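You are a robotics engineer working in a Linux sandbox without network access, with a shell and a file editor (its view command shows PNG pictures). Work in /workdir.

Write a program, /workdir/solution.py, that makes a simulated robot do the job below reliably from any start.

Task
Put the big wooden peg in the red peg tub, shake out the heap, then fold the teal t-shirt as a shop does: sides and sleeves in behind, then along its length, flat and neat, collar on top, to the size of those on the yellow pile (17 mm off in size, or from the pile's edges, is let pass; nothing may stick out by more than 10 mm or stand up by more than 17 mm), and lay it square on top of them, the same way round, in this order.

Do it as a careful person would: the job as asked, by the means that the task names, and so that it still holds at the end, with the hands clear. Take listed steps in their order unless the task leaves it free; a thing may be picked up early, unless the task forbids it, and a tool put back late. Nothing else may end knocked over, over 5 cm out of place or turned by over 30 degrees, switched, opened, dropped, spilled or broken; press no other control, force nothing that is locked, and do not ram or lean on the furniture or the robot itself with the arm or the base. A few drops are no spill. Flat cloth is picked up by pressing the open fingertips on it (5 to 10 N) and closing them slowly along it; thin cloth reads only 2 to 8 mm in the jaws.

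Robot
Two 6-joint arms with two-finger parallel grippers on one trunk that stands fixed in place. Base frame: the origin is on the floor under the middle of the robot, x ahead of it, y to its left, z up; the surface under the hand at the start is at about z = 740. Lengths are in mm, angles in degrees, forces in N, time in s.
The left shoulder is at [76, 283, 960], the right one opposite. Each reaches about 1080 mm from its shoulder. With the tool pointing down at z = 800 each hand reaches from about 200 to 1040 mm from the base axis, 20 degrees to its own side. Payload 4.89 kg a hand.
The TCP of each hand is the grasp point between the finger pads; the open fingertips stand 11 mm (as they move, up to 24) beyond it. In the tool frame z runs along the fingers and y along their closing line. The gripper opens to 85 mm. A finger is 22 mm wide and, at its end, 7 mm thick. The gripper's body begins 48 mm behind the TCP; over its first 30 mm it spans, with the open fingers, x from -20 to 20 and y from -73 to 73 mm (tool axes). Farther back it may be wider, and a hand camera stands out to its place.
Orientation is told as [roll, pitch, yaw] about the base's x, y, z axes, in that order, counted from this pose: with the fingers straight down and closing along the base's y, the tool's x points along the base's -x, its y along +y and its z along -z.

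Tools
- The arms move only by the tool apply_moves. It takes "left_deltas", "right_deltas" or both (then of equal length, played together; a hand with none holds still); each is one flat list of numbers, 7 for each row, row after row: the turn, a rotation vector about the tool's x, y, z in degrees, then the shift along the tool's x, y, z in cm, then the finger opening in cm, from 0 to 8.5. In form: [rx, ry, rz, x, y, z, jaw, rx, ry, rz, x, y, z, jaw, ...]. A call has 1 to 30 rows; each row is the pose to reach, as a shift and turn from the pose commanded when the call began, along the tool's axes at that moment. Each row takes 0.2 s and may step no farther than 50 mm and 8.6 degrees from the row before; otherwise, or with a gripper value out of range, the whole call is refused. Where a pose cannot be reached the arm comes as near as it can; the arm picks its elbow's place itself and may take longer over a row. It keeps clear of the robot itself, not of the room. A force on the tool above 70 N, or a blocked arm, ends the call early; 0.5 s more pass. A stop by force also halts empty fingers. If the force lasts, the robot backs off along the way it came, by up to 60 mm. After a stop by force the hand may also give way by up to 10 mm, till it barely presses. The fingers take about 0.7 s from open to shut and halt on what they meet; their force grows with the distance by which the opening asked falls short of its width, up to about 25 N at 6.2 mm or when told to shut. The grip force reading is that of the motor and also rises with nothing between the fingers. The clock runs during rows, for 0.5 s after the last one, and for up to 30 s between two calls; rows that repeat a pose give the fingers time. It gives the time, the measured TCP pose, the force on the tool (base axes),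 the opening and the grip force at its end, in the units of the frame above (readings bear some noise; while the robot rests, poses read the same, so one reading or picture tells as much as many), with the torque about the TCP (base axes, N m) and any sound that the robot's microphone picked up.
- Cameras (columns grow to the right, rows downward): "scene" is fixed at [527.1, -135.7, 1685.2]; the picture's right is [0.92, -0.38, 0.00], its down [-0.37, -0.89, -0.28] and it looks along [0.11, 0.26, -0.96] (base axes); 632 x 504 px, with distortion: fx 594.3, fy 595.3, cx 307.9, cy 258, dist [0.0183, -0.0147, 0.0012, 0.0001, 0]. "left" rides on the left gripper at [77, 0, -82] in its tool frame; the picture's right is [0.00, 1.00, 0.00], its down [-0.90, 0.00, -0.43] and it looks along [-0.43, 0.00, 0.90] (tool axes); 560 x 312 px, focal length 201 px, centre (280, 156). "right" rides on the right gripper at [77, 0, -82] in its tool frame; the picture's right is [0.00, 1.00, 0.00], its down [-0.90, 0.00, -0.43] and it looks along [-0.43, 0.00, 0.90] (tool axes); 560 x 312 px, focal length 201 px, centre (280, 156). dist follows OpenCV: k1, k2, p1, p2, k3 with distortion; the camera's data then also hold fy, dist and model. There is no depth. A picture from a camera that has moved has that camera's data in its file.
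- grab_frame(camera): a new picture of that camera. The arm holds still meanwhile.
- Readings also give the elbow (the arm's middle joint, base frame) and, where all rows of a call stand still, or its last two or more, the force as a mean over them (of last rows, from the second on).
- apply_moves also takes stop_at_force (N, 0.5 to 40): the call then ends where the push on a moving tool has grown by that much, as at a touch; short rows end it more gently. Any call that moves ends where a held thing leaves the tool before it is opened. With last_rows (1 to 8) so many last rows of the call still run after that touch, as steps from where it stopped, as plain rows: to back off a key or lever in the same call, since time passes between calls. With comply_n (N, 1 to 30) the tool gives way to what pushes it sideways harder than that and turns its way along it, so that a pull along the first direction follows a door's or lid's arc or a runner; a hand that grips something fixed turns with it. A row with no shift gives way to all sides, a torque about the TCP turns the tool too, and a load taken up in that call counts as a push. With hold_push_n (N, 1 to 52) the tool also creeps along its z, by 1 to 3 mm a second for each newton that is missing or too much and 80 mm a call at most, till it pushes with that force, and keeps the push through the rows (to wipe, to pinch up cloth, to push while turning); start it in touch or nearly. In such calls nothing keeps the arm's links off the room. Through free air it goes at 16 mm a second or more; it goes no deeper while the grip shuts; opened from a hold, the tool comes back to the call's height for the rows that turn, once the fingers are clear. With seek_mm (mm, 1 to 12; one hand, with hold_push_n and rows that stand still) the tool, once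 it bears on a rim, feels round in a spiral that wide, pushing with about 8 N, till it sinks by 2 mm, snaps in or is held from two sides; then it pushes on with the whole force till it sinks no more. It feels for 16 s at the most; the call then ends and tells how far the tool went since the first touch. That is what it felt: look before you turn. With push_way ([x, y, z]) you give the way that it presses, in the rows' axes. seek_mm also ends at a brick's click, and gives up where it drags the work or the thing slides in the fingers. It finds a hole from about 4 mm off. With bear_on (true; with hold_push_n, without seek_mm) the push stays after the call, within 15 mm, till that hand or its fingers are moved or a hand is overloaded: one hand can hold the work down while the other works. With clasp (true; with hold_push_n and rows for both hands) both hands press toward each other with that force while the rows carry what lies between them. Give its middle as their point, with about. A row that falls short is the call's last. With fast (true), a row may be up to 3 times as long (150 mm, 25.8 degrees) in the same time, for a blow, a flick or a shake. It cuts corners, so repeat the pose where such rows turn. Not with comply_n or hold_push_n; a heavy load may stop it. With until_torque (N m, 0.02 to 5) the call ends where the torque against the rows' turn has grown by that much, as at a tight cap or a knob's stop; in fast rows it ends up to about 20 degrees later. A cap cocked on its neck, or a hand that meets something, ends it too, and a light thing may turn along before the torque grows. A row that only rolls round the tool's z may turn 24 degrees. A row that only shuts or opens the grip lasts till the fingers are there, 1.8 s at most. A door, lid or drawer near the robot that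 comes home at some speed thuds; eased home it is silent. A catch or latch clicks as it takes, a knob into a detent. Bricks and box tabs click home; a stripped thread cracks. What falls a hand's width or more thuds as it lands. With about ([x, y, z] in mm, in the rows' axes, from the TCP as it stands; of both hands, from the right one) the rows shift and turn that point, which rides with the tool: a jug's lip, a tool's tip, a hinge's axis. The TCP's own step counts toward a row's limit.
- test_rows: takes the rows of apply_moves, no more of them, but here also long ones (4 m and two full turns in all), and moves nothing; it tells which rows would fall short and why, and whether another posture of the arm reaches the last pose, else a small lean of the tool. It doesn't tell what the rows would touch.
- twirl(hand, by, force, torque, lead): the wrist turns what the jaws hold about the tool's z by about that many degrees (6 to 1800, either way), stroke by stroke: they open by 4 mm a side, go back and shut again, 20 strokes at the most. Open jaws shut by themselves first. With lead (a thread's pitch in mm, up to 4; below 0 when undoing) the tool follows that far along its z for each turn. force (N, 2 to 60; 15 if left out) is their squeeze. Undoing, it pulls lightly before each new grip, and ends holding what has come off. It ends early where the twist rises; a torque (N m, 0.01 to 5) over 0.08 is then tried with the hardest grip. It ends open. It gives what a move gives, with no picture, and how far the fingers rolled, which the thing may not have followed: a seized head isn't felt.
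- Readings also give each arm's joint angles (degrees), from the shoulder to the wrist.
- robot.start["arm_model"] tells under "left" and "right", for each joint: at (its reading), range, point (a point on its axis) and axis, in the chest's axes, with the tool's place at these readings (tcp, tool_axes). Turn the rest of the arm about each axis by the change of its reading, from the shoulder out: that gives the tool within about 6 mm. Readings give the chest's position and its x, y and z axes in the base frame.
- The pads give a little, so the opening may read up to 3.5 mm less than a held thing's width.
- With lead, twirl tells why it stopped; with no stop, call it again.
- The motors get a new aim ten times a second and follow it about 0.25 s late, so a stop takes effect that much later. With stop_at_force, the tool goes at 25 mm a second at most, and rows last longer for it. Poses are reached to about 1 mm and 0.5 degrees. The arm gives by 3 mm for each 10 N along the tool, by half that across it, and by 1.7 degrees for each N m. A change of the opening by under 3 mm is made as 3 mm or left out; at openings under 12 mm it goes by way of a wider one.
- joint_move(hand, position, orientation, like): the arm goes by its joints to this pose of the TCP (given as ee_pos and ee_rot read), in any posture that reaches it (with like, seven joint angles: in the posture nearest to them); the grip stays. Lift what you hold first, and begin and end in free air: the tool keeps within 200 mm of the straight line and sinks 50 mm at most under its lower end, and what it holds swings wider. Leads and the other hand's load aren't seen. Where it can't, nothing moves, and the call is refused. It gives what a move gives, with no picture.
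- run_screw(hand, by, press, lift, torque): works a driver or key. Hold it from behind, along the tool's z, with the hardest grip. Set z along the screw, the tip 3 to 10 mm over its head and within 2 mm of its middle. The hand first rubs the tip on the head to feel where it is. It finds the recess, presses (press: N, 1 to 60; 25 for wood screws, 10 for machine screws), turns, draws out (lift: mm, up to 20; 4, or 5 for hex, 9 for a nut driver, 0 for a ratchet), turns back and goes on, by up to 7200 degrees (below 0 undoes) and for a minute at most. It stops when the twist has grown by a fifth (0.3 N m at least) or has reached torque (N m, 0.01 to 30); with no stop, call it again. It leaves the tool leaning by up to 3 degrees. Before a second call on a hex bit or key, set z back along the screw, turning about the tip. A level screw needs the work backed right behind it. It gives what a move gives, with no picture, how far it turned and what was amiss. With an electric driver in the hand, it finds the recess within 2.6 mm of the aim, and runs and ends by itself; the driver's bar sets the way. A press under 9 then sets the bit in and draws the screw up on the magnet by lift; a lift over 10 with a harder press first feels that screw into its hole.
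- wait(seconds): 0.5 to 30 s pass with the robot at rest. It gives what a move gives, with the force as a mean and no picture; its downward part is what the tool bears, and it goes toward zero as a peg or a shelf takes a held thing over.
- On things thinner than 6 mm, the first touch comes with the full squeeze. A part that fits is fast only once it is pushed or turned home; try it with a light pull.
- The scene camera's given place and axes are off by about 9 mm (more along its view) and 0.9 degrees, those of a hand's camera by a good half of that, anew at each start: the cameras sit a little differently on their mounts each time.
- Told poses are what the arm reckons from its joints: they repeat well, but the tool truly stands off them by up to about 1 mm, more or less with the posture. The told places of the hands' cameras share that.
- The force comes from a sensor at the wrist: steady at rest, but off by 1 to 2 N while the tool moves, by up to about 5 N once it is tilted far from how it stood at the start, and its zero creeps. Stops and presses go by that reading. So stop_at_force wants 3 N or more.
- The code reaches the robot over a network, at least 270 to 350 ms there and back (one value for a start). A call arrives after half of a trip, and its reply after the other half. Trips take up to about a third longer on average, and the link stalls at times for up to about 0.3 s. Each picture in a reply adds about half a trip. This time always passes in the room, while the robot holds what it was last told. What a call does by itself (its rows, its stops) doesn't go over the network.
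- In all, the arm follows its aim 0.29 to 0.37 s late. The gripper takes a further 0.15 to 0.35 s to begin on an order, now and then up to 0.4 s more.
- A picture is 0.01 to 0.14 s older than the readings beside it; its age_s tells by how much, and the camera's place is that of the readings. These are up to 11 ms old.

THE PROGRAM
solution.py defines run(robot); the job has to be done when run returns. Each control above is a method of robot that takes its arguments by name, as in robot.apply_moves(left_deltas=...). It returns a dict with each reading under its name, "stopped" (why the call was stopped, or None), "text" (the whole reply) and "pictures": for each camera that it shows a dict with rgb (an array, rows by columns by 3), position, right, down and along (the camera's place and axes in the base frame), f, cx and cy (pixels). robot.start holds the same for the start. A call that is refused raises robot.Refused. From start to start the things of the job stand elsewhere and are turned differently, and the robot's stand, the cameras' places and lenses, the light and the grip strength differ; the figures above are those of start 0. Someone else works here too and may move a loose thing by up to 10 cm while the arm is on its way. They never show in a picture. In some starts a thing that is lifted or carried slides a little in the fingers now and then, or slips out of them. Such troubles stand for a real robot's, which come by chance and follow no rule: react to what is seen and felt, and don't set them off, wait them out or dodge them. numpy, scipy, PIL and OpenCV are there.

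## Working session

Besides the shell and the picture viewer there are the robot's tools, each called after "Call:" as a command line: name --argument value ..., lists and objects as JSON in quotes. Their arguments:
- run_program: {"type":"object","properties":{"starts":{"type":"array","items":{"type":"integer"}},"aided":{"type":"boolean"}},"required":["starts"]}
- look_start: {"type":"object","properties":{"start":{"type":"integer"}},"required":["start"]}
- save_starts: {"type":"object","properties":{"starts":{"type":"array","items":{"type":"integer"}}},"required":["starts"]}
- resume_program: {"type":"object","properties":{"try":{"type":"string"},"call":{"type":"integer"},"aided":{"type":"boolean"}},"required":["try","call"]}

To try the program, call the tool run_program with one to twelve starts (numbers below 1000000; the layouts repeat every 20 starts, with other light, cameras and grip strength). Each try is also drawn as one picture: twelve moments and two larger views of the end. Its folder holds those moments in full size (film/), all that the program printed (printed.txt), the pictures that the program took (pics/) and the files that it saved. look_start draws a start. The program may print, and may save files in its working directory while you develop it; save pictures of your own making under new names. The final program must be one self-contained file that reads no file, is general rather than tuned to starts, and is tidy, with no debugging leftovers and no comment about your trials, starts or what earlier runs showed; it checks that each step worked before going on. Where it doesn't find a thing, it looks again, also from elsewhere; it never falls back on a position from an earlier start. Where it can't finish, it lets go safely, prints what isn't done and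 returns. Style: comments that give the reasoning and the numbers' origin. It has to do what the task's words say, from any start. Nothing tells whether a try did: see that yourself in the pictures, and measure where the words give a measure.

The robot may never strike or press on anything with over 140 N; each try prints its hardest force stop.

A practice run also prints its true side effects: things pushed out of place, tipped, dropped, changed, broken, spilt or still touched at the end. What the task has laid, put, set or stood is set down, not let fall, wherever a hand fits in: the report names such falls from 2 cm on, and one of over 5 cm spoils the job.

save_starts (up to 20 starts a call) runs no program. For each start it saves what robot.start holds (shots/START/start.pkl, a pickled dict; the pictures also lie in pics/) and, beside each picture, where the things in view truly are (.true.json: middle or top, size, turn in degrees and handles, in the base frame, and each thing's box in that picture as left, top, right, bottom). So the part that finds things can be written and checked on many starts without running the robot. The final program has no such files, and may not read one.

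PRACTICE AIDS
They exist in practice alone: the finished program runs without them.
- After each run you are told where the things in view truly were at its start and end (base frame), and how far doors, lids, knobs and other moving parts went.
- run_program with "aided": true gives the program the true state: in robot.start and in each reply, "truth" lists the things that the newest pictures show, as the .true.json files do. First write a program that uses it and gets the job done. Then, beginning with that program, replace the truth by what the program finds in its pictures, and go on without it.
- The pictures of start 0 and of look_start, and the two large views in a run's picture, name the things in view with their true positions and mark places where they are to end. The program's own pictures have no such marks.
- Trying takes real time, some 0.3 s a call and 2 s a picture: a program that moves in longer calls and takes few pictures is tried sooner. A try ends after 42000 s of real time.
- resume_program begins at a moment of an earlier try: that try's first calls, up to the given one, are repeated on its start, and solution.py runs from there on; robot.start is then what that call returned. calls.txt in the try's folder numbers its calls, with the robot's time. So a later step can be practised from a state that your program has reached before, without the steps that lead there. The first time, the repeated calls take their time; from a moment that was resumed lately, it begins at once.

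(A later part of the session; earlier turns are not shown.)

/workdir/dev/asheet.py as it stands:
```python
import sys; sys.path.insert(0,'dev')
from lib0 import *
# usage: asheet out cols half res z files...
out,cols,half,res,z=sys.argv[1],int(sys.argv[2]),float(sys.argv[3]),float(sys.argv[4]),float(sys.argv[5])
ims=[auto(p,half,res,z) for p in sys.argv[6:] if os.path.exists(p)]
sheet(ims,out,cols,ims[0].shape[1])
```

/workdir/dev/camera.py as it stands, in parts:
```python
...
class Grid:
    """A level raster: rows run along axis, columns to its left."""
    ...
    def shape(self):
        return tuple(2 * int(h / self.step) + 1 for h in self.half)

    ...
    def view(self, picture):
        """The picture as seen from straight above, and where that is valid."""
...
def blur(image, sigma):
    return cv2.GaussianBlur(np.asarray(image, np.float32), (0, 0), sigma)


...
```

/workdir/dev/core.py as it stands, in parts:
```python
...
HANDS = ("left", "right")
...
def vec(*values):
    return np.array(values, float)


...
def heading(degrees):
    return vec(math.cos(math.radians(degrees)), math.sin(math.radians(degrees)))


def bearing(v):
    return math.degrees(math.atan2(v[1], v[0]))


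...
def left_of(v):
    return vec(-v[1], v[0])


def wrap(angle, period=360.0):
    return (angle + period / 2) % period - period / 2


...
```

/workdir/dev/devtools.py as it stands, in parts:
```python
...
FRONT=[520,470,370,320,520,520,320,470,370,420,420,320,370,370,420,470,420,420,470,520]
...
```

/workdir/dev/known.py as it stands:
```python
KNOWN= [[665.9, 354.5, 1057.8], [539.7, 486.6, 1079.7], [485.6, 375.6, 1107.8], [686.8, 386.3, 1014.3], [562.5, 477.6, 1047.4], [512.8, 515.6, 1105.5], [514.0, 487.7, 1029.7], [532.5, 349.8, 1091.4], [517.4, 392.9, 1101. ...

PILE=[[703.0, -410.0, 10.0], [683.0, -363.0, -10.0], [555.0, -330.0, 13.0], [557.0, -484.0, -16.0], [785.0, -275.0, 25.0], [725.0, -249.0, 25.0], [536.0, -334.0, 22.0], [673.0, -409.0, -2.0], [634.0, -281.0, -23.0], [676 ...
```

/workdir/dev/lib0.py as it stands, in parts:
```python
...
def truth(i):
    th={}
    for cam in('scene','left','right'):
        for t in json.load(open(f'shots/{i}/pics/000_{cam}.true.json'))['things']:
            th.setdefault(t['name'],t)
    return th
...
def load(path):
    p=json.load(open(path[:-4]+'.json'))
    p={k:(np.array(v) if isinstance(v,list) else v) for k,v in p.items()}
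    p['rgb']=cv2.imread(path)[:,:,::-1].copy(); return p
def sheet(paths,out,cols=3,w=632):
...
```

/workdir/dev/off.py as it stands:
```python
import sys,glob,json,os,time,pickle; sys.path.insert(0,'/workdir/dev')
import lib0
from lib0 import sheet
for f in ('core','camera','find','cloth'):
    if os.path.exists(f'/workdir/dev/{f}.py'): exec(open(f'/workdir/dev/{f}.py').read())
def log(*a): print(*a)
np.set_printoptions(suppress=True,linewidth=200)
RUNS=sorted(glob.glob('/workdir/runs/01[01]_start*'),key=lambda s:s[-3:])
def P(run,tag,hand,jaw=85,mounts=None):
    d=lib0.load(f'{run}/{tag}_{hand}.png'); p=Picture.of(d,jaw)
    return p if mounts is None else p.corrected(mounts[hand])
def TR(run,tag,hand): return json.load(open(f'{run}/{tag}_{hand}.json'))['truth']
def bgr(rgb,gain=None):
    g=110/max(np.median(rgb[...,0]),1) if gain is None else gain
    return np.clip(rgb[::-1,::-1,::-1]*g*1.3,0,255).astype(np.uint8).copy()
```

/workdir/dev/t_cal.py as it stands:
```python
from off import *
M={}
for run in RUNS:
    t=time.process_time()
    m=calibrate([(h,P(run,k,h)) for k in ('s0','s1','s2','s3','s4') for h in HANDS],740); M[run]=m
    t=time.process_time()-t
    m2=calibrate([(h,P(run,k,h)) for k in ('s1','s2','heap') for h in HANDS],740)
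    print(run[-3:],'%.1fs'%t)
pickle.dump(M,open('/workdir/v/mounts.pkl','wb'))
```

```bash
cd /workdir && cat > dev/t_col.py <<'E'
from off import *
from known import *
M=pickle.load(open('/workdir/v/mounts.pkl','rb'))
def col(p,xy,z,r=4):
    rgb,v=Grid(vec(*xy),(r,r),z,1.0).view(p); c=np.median(rgb.reshape(-1,3),0)+4
    return '%3d %5.2f %5.2f'%(c[1],np.log(c[0]/c[1]),np.log(c[1]/c[2])) if v.all() else ' '*15
for run in RUNS:
    n=int(run[-3:])%20; T=lib0.truth(n); pl=PILE[n]; pu=heading(pl[2]); fr=[520,470,370,320,520,520,320,470,370,420,420,320,370,370,420,470,420,420,470,520][n]
    p=P(run,'pile','right',mounts=M[run]); q=P(run,'s2','left',mounts=M[run])
    print(run[-3:],'R table',col(p,vec(*pl[:2])+[0,-170],740),'| yellow',col(p,pl[:2],791,20),'| board',col(p,vec(*pl[:2])+left_of(pu)*-122-pu*20,750,1),'|| L table',col(q,(fr+30,330),740),'| floor',col(q,(250,300),0,80),'| red',col(q,T['red peg tub']['centre'][:2],744,15),'| teal',col(q,T['teal t-shirt']['centre'][:2],790,25))
ims=[]
for run in RUNS[:12]:
    n=int(run[-3:])%20; pl=PILE[n]
    p=P(run,'pile2','right',mounts=M[run]); rgb,v=Grid(vec(*pl[:2]),(150,130),786,1.0,heading(pl[2])).view(p); im=bgr(rgb)
    cv2.rectangle(im,(130-94,150-114),(130+95,150+115),(0,0,255),1); ims.append(im)
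sheet(ims,'/workdir/v/a.png',6,261)
E
python3 dev/t_col.py
```

```text
100 R table  99  0.30  0.45 | yellow 127  0.26  0.82 | board  82  0.30  0.44 || L table 114  0.33  0.47 | floor 134  0.26  0.27 | red  79  0.76  0.29 | teal                
101 R table 102  0.28  0.44 | yellow 137  0.23  0.78 | board  72  0.31  0.47 || L table 112  0.30  0.39 | floor 104  0.27  0.23 | red                 | teal                
103 R table 100  0.27  0.34 | yellow 114  0.24  0.77 | board  72  0.31  0.36 || L table 123  0.27  0.35 | floor 108  0.34  0.31 | red 125  0.47  0.14 | teal 113 -0.46  0.03
104 R table  77  0.32  0.45 | yellow 113  0.26  0.82 | board  72  0.30  0.43 || L table 108  0.28  0.43 | floor 109  0.26  0.25 | red  68  0.77  0.29 | teal                
105 R table  73  0.25  0.36 | yellow  95  0.22  0.73 | board  52  0.25  0.42 || L table 134  0.27  0.33 | floor 113  0.24  0.14 | red                 | teal                
106 R table  93  0.27  0.41 | yellow 128  0.22  0.76 | board  68  0.28  0.44 || L table 110  0.18  0.28 | floor 109  0.18  0.30 | red  64  0.63  0.10 | teal 131 -0.54 -0.07
110 R table 111  0.25  0.37 | yellow 146  0.21  0.72 | board  84  0.28  0.37 || L table 127  0.19  0.28 | floor 114  0.19  0.11 | red  86  0.61  0.12 | teal                
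111 R table  94  0.27  0.34 | yellow 125  0.22  0.72 | board  79  0.27  0.36 || L table 105  0.27  0.31 | floor 105  0.28  0.34 | red  78  0.61  0.11 | teal 100 -0.51 -0.03
113 R table 143  0.25  0.36 | yellow 171  0.22  0.76 | board 109  0.28  0.39 || L table 161  0.25  0.35 | floor 158  0.27  0.39 | red 116  0.61  0.24 | teal 152 -0.40  0.09
117 R table  87  0.38  0.46 | yellow 125  0.32  0.84 | board  65  0.39  0.51 || L table 130  0.27  0.36 | floor 125  0.26  0.21 | red  83  0.73  0.24 | teal 113 -0.46  0.05
118 R table 136  0.25  0.39 | yellow 175  0.20  0.77 | board 113  0.26  0.42 || L table 155  0.25  0.39 | floor 133  0.22  0.22 | red                 | teal                
119 R table 116  0.22  0.37 | yellow 145  0.19  0.74 | board  80  0.24  0.39 || L table 117  0.28  0.38 | floor 109  0.24  0.19 | red  83  0.73  0.24 | teal                
```

View /workdir/v/a.png

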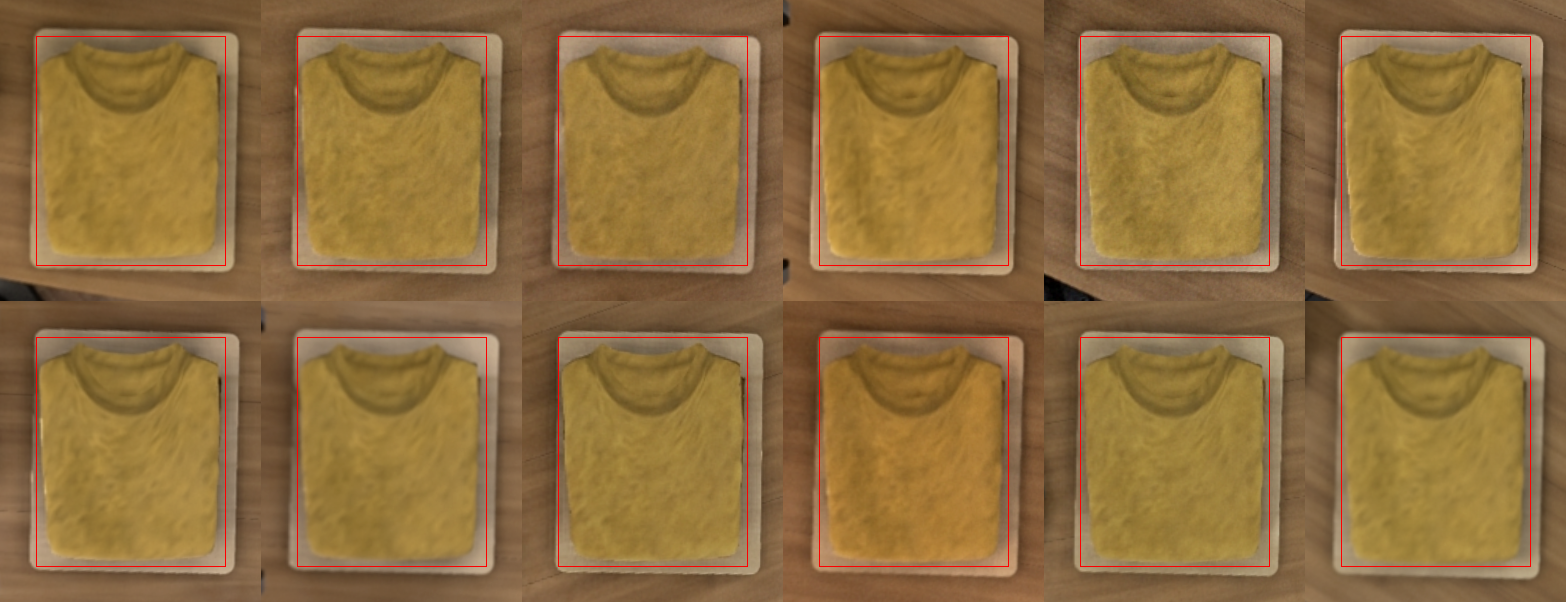

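```bash
cd /workdir && cat > dev/t_col.py <<'E'
from off import *
M=pickle.load(open('/workdir/v/mounts.pkl','rb'))
ims=[]
for tag,jaw in (('s2',85),('peg',85),('peg2',50)):
  for run in RUNS:
    t=TR(run,tag,'left').get('big wooden peg')
    p=P(run,tag,'left',jaw,M[run]); rgb,v=Grid(vec(*t['centre'][:2]),(64,32),756,0.5,heading(t['yaw'])).view(p); im=bgr(rgb); im[~v[::-1,::-1]]//=2
    for r,c in ((-90,-18),(-90,18),(90,18),(90,-18)): cv2.circle(im,(64+c,128+r),1,(0,0,255),-1)
    ims.append(im)
sheet(ims,'/workdir/v/a.png',12,129)
E
python3 dev/t_col.py
```

```text
(no output)
```

View /workdir/v/a.png

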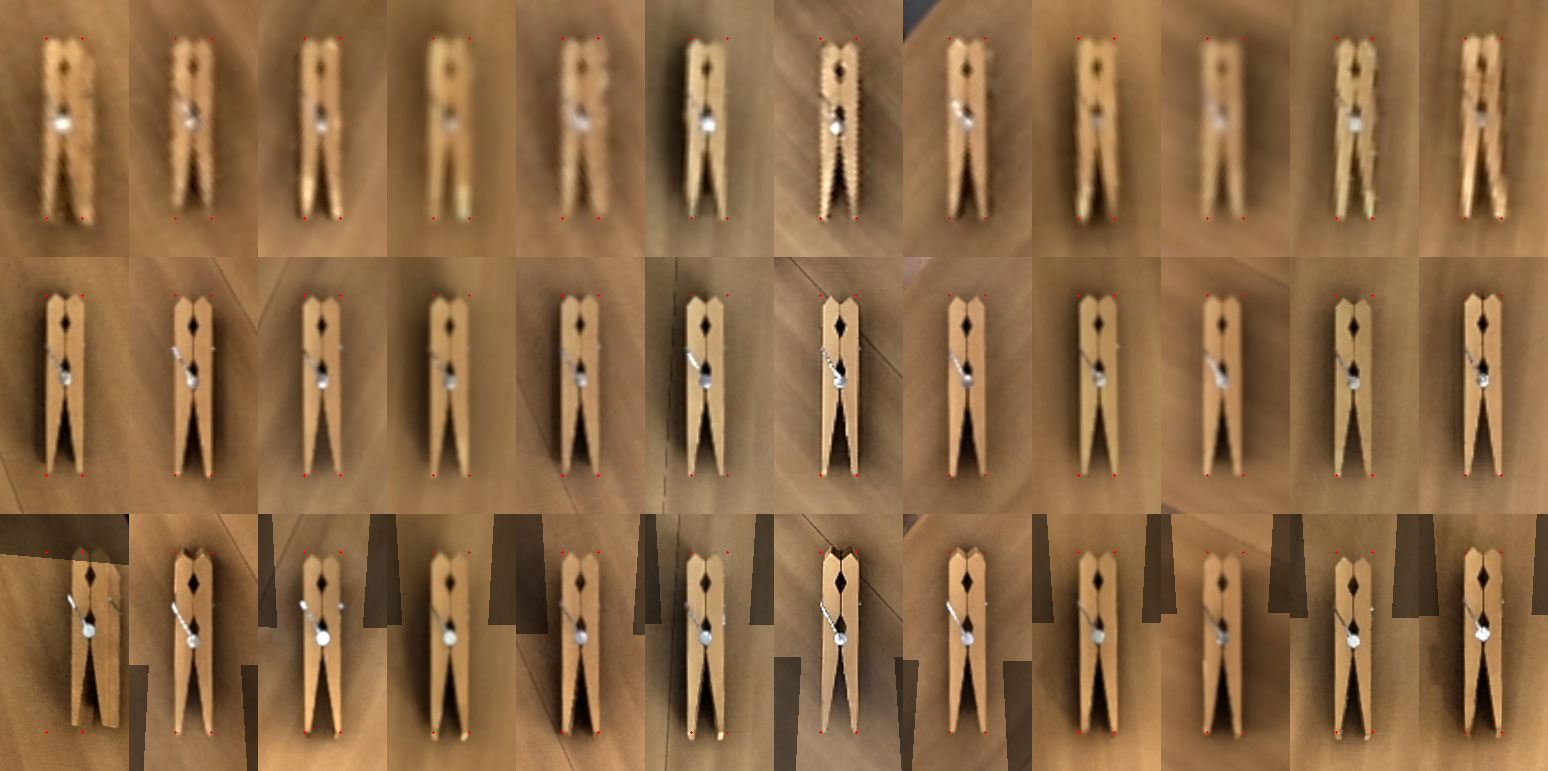

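```bash
cd /workdir && cat > dev/find.py <<'E'


# ---------------------------------------------------------------- finding things

def top_view(pictures, grid):
    """A mosaic in which each cell comes from the nearest camera that sees it, and where one does."""
    places = grid.place(np.indices(grid.shape).transpose(1, 2, 0))
    mosaic, nearest = np.zeros((*grid.shape, 3), np.float32), np.full(grid.shape, np.inf)
    for picture in pictures:
        rgb, valid = grid.view(picture)
        offset = places - picture.position[:2]
        distance = offset[..., 0] ** 2 + offset[..., 1] ** 2 + (picture.position[2] - grid.z) ** 2
        better = valid & (distance < nearest)
        if better.any():
            # The cameras' gains differ by up to a factor of two.
            mosaic[better] = rgb[better] * 110 / max(np.percentile(picture.rgb[:FREE_ROWS:4, ::4, 1], 70), 20)
            nearest[better] = distance[better]
    return mosaic, np.isfinite(nearest)


def tints(rgb):
    """Two colour ratios that hardly change with the light: red over green, and green over red and blue.

    Measured: wood 0.3 and 0.1, teal -0.5 and 0.5, yellow 0.2 and 0.5, red 0.7 and -0.4.
    The tests below split the differences.
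    """
    red, green, blue = np.log(blur(rgb, 0.7) + 4).transpose(2, 0, 1)
    return red - green, 2 * green - red - blue


def is_teal(rgb):
    return tints(rgb)[0] < -0.1


def is_yellow(rgb):
    warm, green = tints(rgb)
    return (warm > 0) & (green > 0.31)


def is_red(rgb):
    warm, green = tints(rgb)
    return (warm > 0.35) & (green < -0.17)


def largest_patch(mask):
    """The largest connected part of a mask, with its holes filled."""
    labels, count = ndimage.label(ndimage.binary_opening(mask))
    if not count:
        return np.zeros_like(mask)
    return ndimage.binary_fill_holes(labels == 1 + np.argmax(np.bincount(labels.ravel())[1:]))


@dataclass(frozen=True)
class Box:
    """An upright box, or just a frame: u runs along axis, v to its left."""
    centre: np.ndarray
    axis: np.ndarray
    length: float = 0.0
    width: float = 0.0
    top: float = 0.0

    @classmethod
    def around(cls, points, top=0.0):
        centre, (a, b), angle = cv2.minAreaRect(points.astype(np.float32))
        return cls(vec(*centre), heading(angle + (0 if a > b else 90)), max(a, b), min(a, b), top)

    def local(self, points):
        return (np.asarray(points)[..., :2] - self.centre) @ np.array([self.axis, left_of(self.axis)]).T

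    def place(self, u, v):
        return self.centre + u * self.axis + v * left_of(self.axis)

    def distance(self, points):
        """How far points (x, y, z) lie outside the box; negative inside."""
        beyond = np.c_[np.abs(self.local(points)) - (self.length / 2, self.width / 2), points[:, 2] - self.top]
        return np.linalg.norm(np.maximum(beyond, 0), axis=1) + np.minimum(beyond.max(axis=1), 0)


def find_box(pictures, grid, colour, least_area):
    """The box round the largest patch of a colour, or None."""
    rgb, seen = top_view(pictures, grid)
    cells = np.argwhere(largest_patch(colour(rgb) & seen))
    if len(cells) * grid.step ** 2 < least_area:
        return None
    return Box.around(grid.place(cells), grid.z)


def collar_end(pictures, pile):
    """The pile with its axis pointing to the collar, whose ring shows darker than plain cloth."""
    grid = Grid(pile.centre, (pile.length / 2 - 22, pile.width / 4), pile.top, axis=pile.axis)
    light = np.log(top_view(pictures, grid)[0].sum(axis=2) + 30)
    lines = np.abs(blur(light, 1.5) - blur(light, 7))
    third = len(lines) // 3
    return pile if lines[-third:].mean() > lines[:third].mean() else replace(pile, axis=-pile.axis)


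PEG_LENGTH, PEG_WIDTH, PEG_HEIGHT = 90.0, 18.0, 16.0


def peg_pattern(angle, step):
    """How a peg looks from above: a light bar, slit open at its tail, in its own shadow."""
    grid = Grid(np.zeros(2), (54, 54), 0.0, step / 3)
    u, v = np.moveaxis(Box(np.zeros(2), heading(angle)).local(grid.place(np.indices(grid.shape).T).transpose(1, 0, 2)), -1, 0)
    bar = (np.abs(u) < PEG_LENGTH / 2) & (np.abs(v) < PEG_WIDTH / 2)
    wood = bar & (np.abs(v) > -0.17 * (u + 3))
    pattern = np.where(wood, 0.4, -blur(bar, 21 / step))
    return blur(pattern, 3)[::3, ::3]


def find_peg(pictures, grid, angles=range(0, 360, 8)):
    """The best match of a peg as (correlation, box)."""
    rgb, seen = top_view(pictures, grid)
    light = np.log(rgb.sum(axis=2) + 30)
    plain = seen & ~is_teal(rgb)
    smooth = blur(light * plain, 20 / grid.step) / (blur(plain, 20 / grid.step) + 1e-6)
    light = np.clip(np.where(plain, light - smooth, 0), -0.5, 0.5).astype(np.float32)
    # A little added grain keeps unseen, blank areas from matching.
    light += np.random.default_rng(0).normal(0, 0.03, light.shape).astype(np.float32)
    best = (-1.0, None)
    for angle in angles:
        pattern = peg_pattern(angle - bearing(grid.axis), grid.step)
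        _, score, _, (column, row) = cv2.minMaxLoc(cv2.matchTemplate(light, pattern, cv2.TM_CCOEFF_NORMED))
        if score > best[0]:
            centre = grid.place(vec(row, column) + (len(pattern) - 1) / 2)
            best = (score, Box(centre, heading(angle), PEG_LENGTH, PEG_WIDTH, grid.z))
    return best


def find_front_edge(pictures, table):
    """The table's near edge as a frame that points onto the table.

    It is the line with the sharpest change of colour that has plain wood just beyond it.
    """
    best = (-np.inf, None)
    for angle in range(-8, 9, 2):
        grid = Grid(vec(500, 0), (320, 450), table, 3.0, heading(angle))
        total, count = np.zeros(grid.shape[0] - 2), np.zeros(grid.shape[0] - 2)
        for picture in pictures:
            rgb, valid = grid.view(picture)
            logs = np.log(rgb + 10)
            valid = valid[2:] & valid[:-2]
            total += (np.minimum(np.abs(logs[2:] - logs[:-2]).sum(axis=2), 0.5) * valid).sum(axis=1)
            count += valid.sum(axis=1)
        change = total / (count + 50)
        for row in range(len(change) - 12):
            score = change[row] - change[row + 3:row + 12].mean()
            if score > best[0]:
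                best = (score, Box(grid.place((row + 1, (grid.shape[1] - 1) / 2)), grid.axis))
    return best[1]
E
cat > dev/t_find.py <<'E'
from off import *
from known import *
FR=[520,470,370,320,520,520,320,470,370,420,420,320,370,370,420,470,420,420,470,520]
M=pickle.load(open('/workdir/v/mounts.pkl','rb')); ims=[]
for run in RUNS:
    n=int(run[-3:])%20; T=lib0.truth(n); pl=PILE[n]; m=M[run]; t0=time.process_time()
    S=[P(run,k,h,mounts=m) for k in ('s0','s1','s2','s3','s4') for h in HANDS]
    e=find_front_edge(S,740); t1=time.process_time()
    G=lambda z,st=3.0:Grid(vec(e.centre[0]+260,0),(250,700),z,st)
    tub=find_box(S,G(770),is_red,3000); pile=find_box(S,G(780),is_yellow,10000); t2=time.process_time()
    sc,peg=find_peg(S,G(756,2.0)); t3=time.process_time()
    tp=T['big wooden peg']; tt=T['red peg tub']
    f=lambda b,c,y,per=180:'%s %3.0f° %3.0fx%3.0f'%(np.round(b.centre-c[:2]).astype(int),wrap(bearing(b.axis)-y,per),b.length,b.width)
    print(run[-3:],'edge %d %d'%(e.centre[0]-FR[n],round(bearing(e.axis))),'| tub',f(tub,tt['centre'],tt['yaw']+90),'| pile',f(pile,pl,pl[2]),'| peg %.2f'%sc,f(peg,tp['centre'],tp['yaw'],360),'t %.1f %.1f %.1f'%(t1-t0,t2-t1,t3-t2))
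    p2=[P(run,'pile2','right',mounts=m)]; pile=collar_end(p2,find_box(p2,Grid(pile.centre,(200,200),781,1.0),is_yellow,10000))
    tt=TR(run,'tub3','left')['red peg tub']; p3=[P(run,'tub3','left',mounts=m)]; tub3=find_box(p3,Grid(tub.centre,(170,170),778,1.0),is_red,3000)
    tt0=TR(run,'tub','left')['red peg tub']; tub1=find_box([P(run,'tub','left',0,m)],Grid(tub.centre,(170,170),778,1.0),is_red,3000)
    out=[]
    for tag,j in (('peg',85),('peg2',50)):
        tp=TR(run,tag,'left')['big wooden peg']; s,pg=find_peg([P(run,tag,'left',j,m)],Grid(peg.centre,(160,160),756,1.5),range(0,360,4)); out.append('%.2f '%s+f(pg,tp['centre'],tp['yaw'],360)[:-8])
    s_in=find_peg(p3,Grid(tub.centre,(110,110),760,1.5),range(0,360,6))[0]; s_no=find_peg(p3,Grid(tub.centre+[0,-200],(130,130),756,1.5))[0]
    print('     close: pile',f(pile,pl,pl[2],360),'tub',f(tub3,tt['centre'],tt['yaw']+90),f(tub1,tt0['centre'],tt0['yaw']+90),'peg',*out,'in tub %.2f none %.2f'%(s_in,s_no))
    c=vec(*T['teal t-shirt']['centre'][:2]); g=Grid(c,(150,150),743,0.8)
    if len(ims)<6: ims.append(bgr(top_view([P(run,'heap',h,mounts=m) for h in HANDS],g)[0],1.3))
sheet(ims,'/workdir/v/a.png',3,500)
E
python3 dev/t_find.py
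```

```text
100 edge 10 0 | tub [ 1 -1]   0° 144x 94 | pile [ 1 -3]   1° 221x186 | peg 0.63 [2 4]  -1°  90x 18 t 0.5 0.1 0.4
     close: pile [0 1]   0° 219x184 tub [ 0 -1]   0° 141x 92 [ 0 -2]   0° 141x 92 peg 0.70 [0 2]  -1° 0.53 [-12   2]   2° in tub 0.37 none 0.38
101 edge 12 0 | tub [1 2]   0° 154x102 | pile [-2 -2]   1° 224x182 | peg 0.63 [-1 -1]   4°  90x 18 t 0.5 0.1 0.5
     close: pile [-1  0]  -0° 220x185 tub [-1  1]   0° 142x 93 [-1  1]   0° 142x 93 peg 0.75 [-1 -1]   0° 0.64 [-1 -1]   0° in tub 0.39 none 0.38
103 edge 12 0 | tub [3 0]   3° 153x 97 | pile [-5  3]  -1° 214x178 | peg 0.64 [2 1]   1°  90x 18 t 0.5 0.1 0.4
     close: pile [-2  2]  -0° 215x180 tub [2 0]  -0° 141x 91 [1 0]  -0° 141x 91 peg 0.76 [-1  2]   1° 0.75 [-1  2]   1° in tub 0.37 none 0.35
104 edge 10 0 | tub [-1  0]   1° 155x105 | pile [-6 -1]   2° 221x180 | peg 0.59 [3 1]   5°  90x 18 t 0.4 0.1 0.4
     close: pile [-4  2]  -0° 217x182 tub [2 1]   0° 142x 92 [2 0]   0° 143x 92 peg 0.69 [2 1]   1° 0.67 [2 1]   1° in tub 0.51 none 0.32
105 edge 10 0 | tub [-2 -7]   5° 154x114 | pile [-2 -3]   2° 220x181 | peg 0.70 [2 4]   2°  90x 18 t 0.4 0.1 0.4
     close: pile [-1 -1]   1° 218x183 tub [-1  0]   0° 142x 92 [-1  0]   1° 142x 93 peg 0.74 [0 0]   2° 0.72 [0 1]   2° in tub 0.40 none 0.38
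106 edge 12 0 | tub [1 0]   1° 144x105 | pile [-1  1]   0° 217x180 | peg 0.58 [1 2]  -1°  90x 18 t 0.4 0.1 0.4
     close: pile [-2  1]   0° 218x183 tub [1 1]  -1° 142x 92 [1 0]   1° 142x 93 peg 0.68 [2 2]   3° 0.69 [1 4]  -1° in tub 0.49 none 0.32
110 edge 11 0 | tub [-2 -4]   0° 150x109 | pile [-1  1]   1° 217x184 | peg 0.62 [ 0 -1]   1°  90x 18 t 0.4 0.1 0.4
     close: pile [0 0]   0° 218x184 tub [ 1 -2]  -0° 142x 92 [ 1 -1]   0° 141x 92 peg 0.72 [ 0 -1]   1° 0.64 [ 0 -1]   1° in tub 0.50 none 0.30
111 edge 12 0 | tub [ 1 -5]   1° 145x104 | pile [-2  2]   1° 213x180 | peg 0.53 [ 6 -5]  -2°  90x 18 t 0.3 0.1 0.3
     close: pile [-1  3]  -0° 216x181 tub [ 0 -1]   0° 142x 93 [ 0 -1]   0° 142x 93 peg 0.71 [ 2 -2]   2° 0.70 [0 0]   2° in tub 0.54 none 0.33
113 edge 10 0 | tub [-1  0]  -0° 143x 94 | pile [-4 -2]   2° 222x180 | peg 0.65 [1 3]   1°  90x 18 t 0.3 0.1 0.4
     close: pile [-1 -1]   1° 219x185 tub [-1 -1]  -1° 141x 92 [-1 -1]  -0° 141x 92 peg 0.74 [0 2]   1° 0.74 [0 2]   1° in tub 0.41 none 0.30
117 edge 11 0 | tub [-4 -1]   1° 153x110 | pile [-4 -1]   1° 218x181 | peg 0.67 [-1  0]  -2°  90x 18 t 0.4 0.1 0.4
     close: pile [-2  0]   0° 217x184 tub [0 1]   0° 142x 92 [1 1]   1° 142x 92 peg 0.72 [-1  2]   2° 0.73 [-4  0]   2° in tub 0.39 none 0.35
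118 edge 9 0 | tub [-4 -3]  -1° 151x115 | pile [-4  2]   1° 221x189 | peg 0.59 [1 1]   4°  90x 18 t 0.4 0.1 0.4
     close: pile [-3  1]  -0° 220x184 tub [0 0]  -1° 140x 90 [0 0]  -0° 140x 90 peg 0.69 [1 1]  -0° 0.70 [1 2]  -0° in tub 0.36 none 0.34
119 edge 10 0 | tub [ 4 -1]  -1° 146x108 | pile [-2 -7]   3° 222x185 | peg 0.70 [1 0]   3°  90x 18 t 0.3 0.1 0.4
     close: pile [-4 -2]  -0° 219x183 tub [1 0]  -1° 144x 93 [1 0]  -1° 144x 93 peg 0.71 [0 2]  -1° 0.70 [0 2]  -1° in tub 0.35 none 0.33
```

View /workdir/v/a.png

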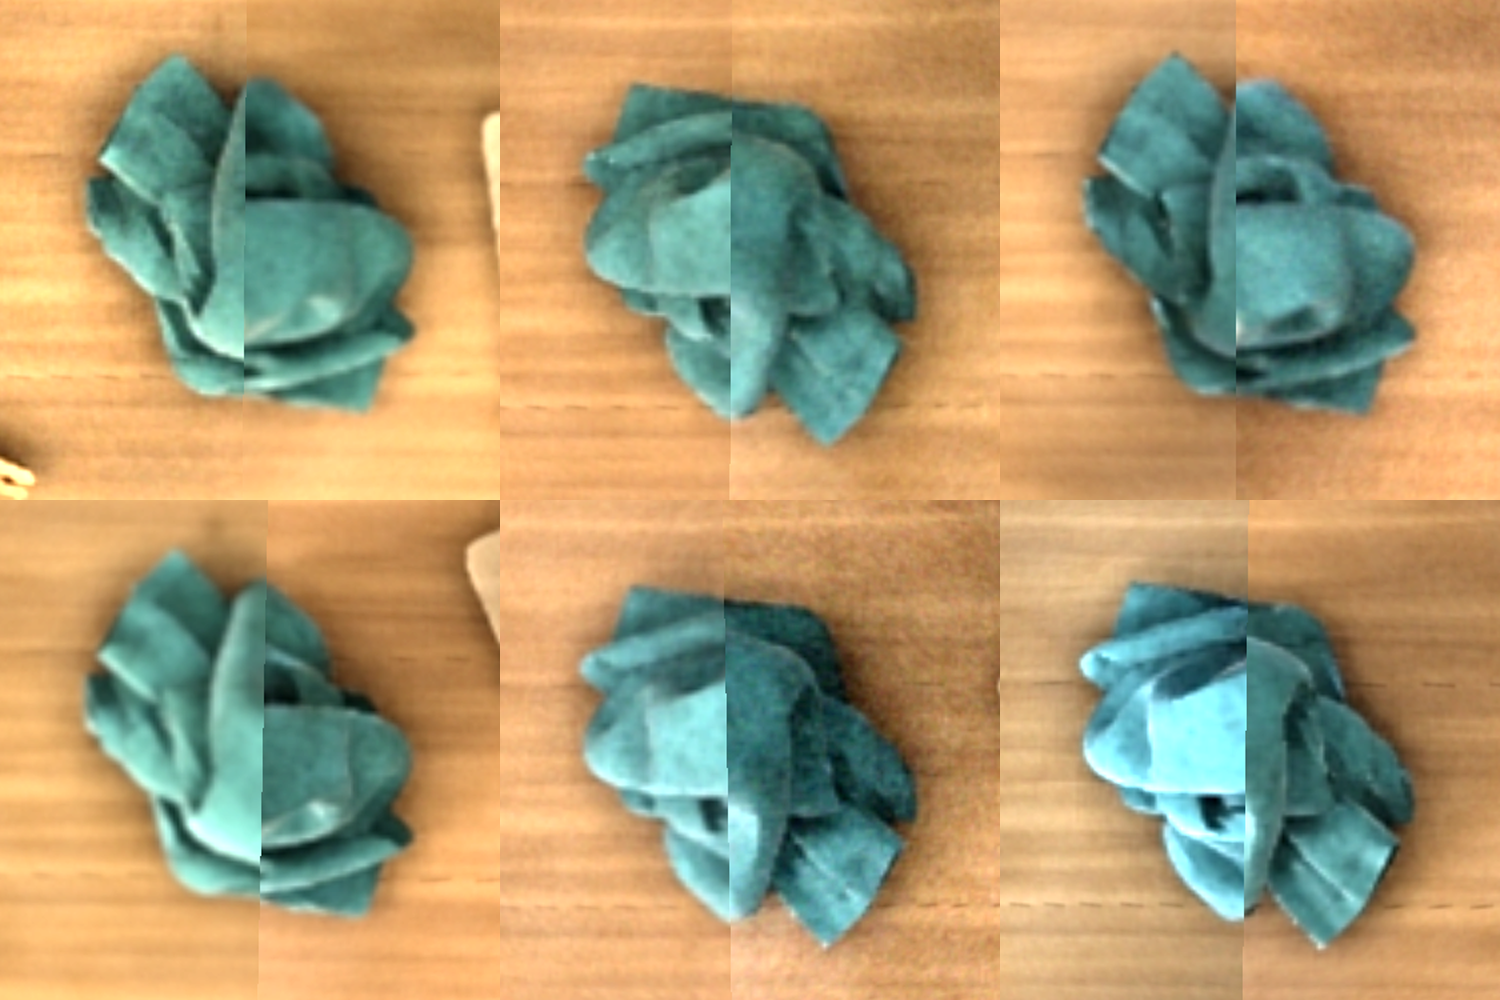

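```bash
cd /workdir
python3 dev/asheet.py v/a.png 6 260 1.7 743 runs/008_*/3flat_left.png runs/005_*/3flat_left.png; ls runs/005_start1
```

```text
1pass1_left.json
1pass1_left.png
2pinch_left.json
2pinch_left.png
2pinch_right.json
2pinch_right.png
3flat_left.json
3flat_left.png
3side_left.json
3side_left.png
4half_left.json
4half_left.png
5side_left.json
5side_left.png
5sides_left.json
5sides_left.png
6packet_left.json
6packet_left.png
6side_left.json
6side_left.png
7grip_right.json
7grip_right.png
8hang_left.json
8hang_left.png
9end_left.json
9end_left.png
9end_right.json
9end_right.png
calls.txt
film.png
log.txt
printed.txt
solution.py
```

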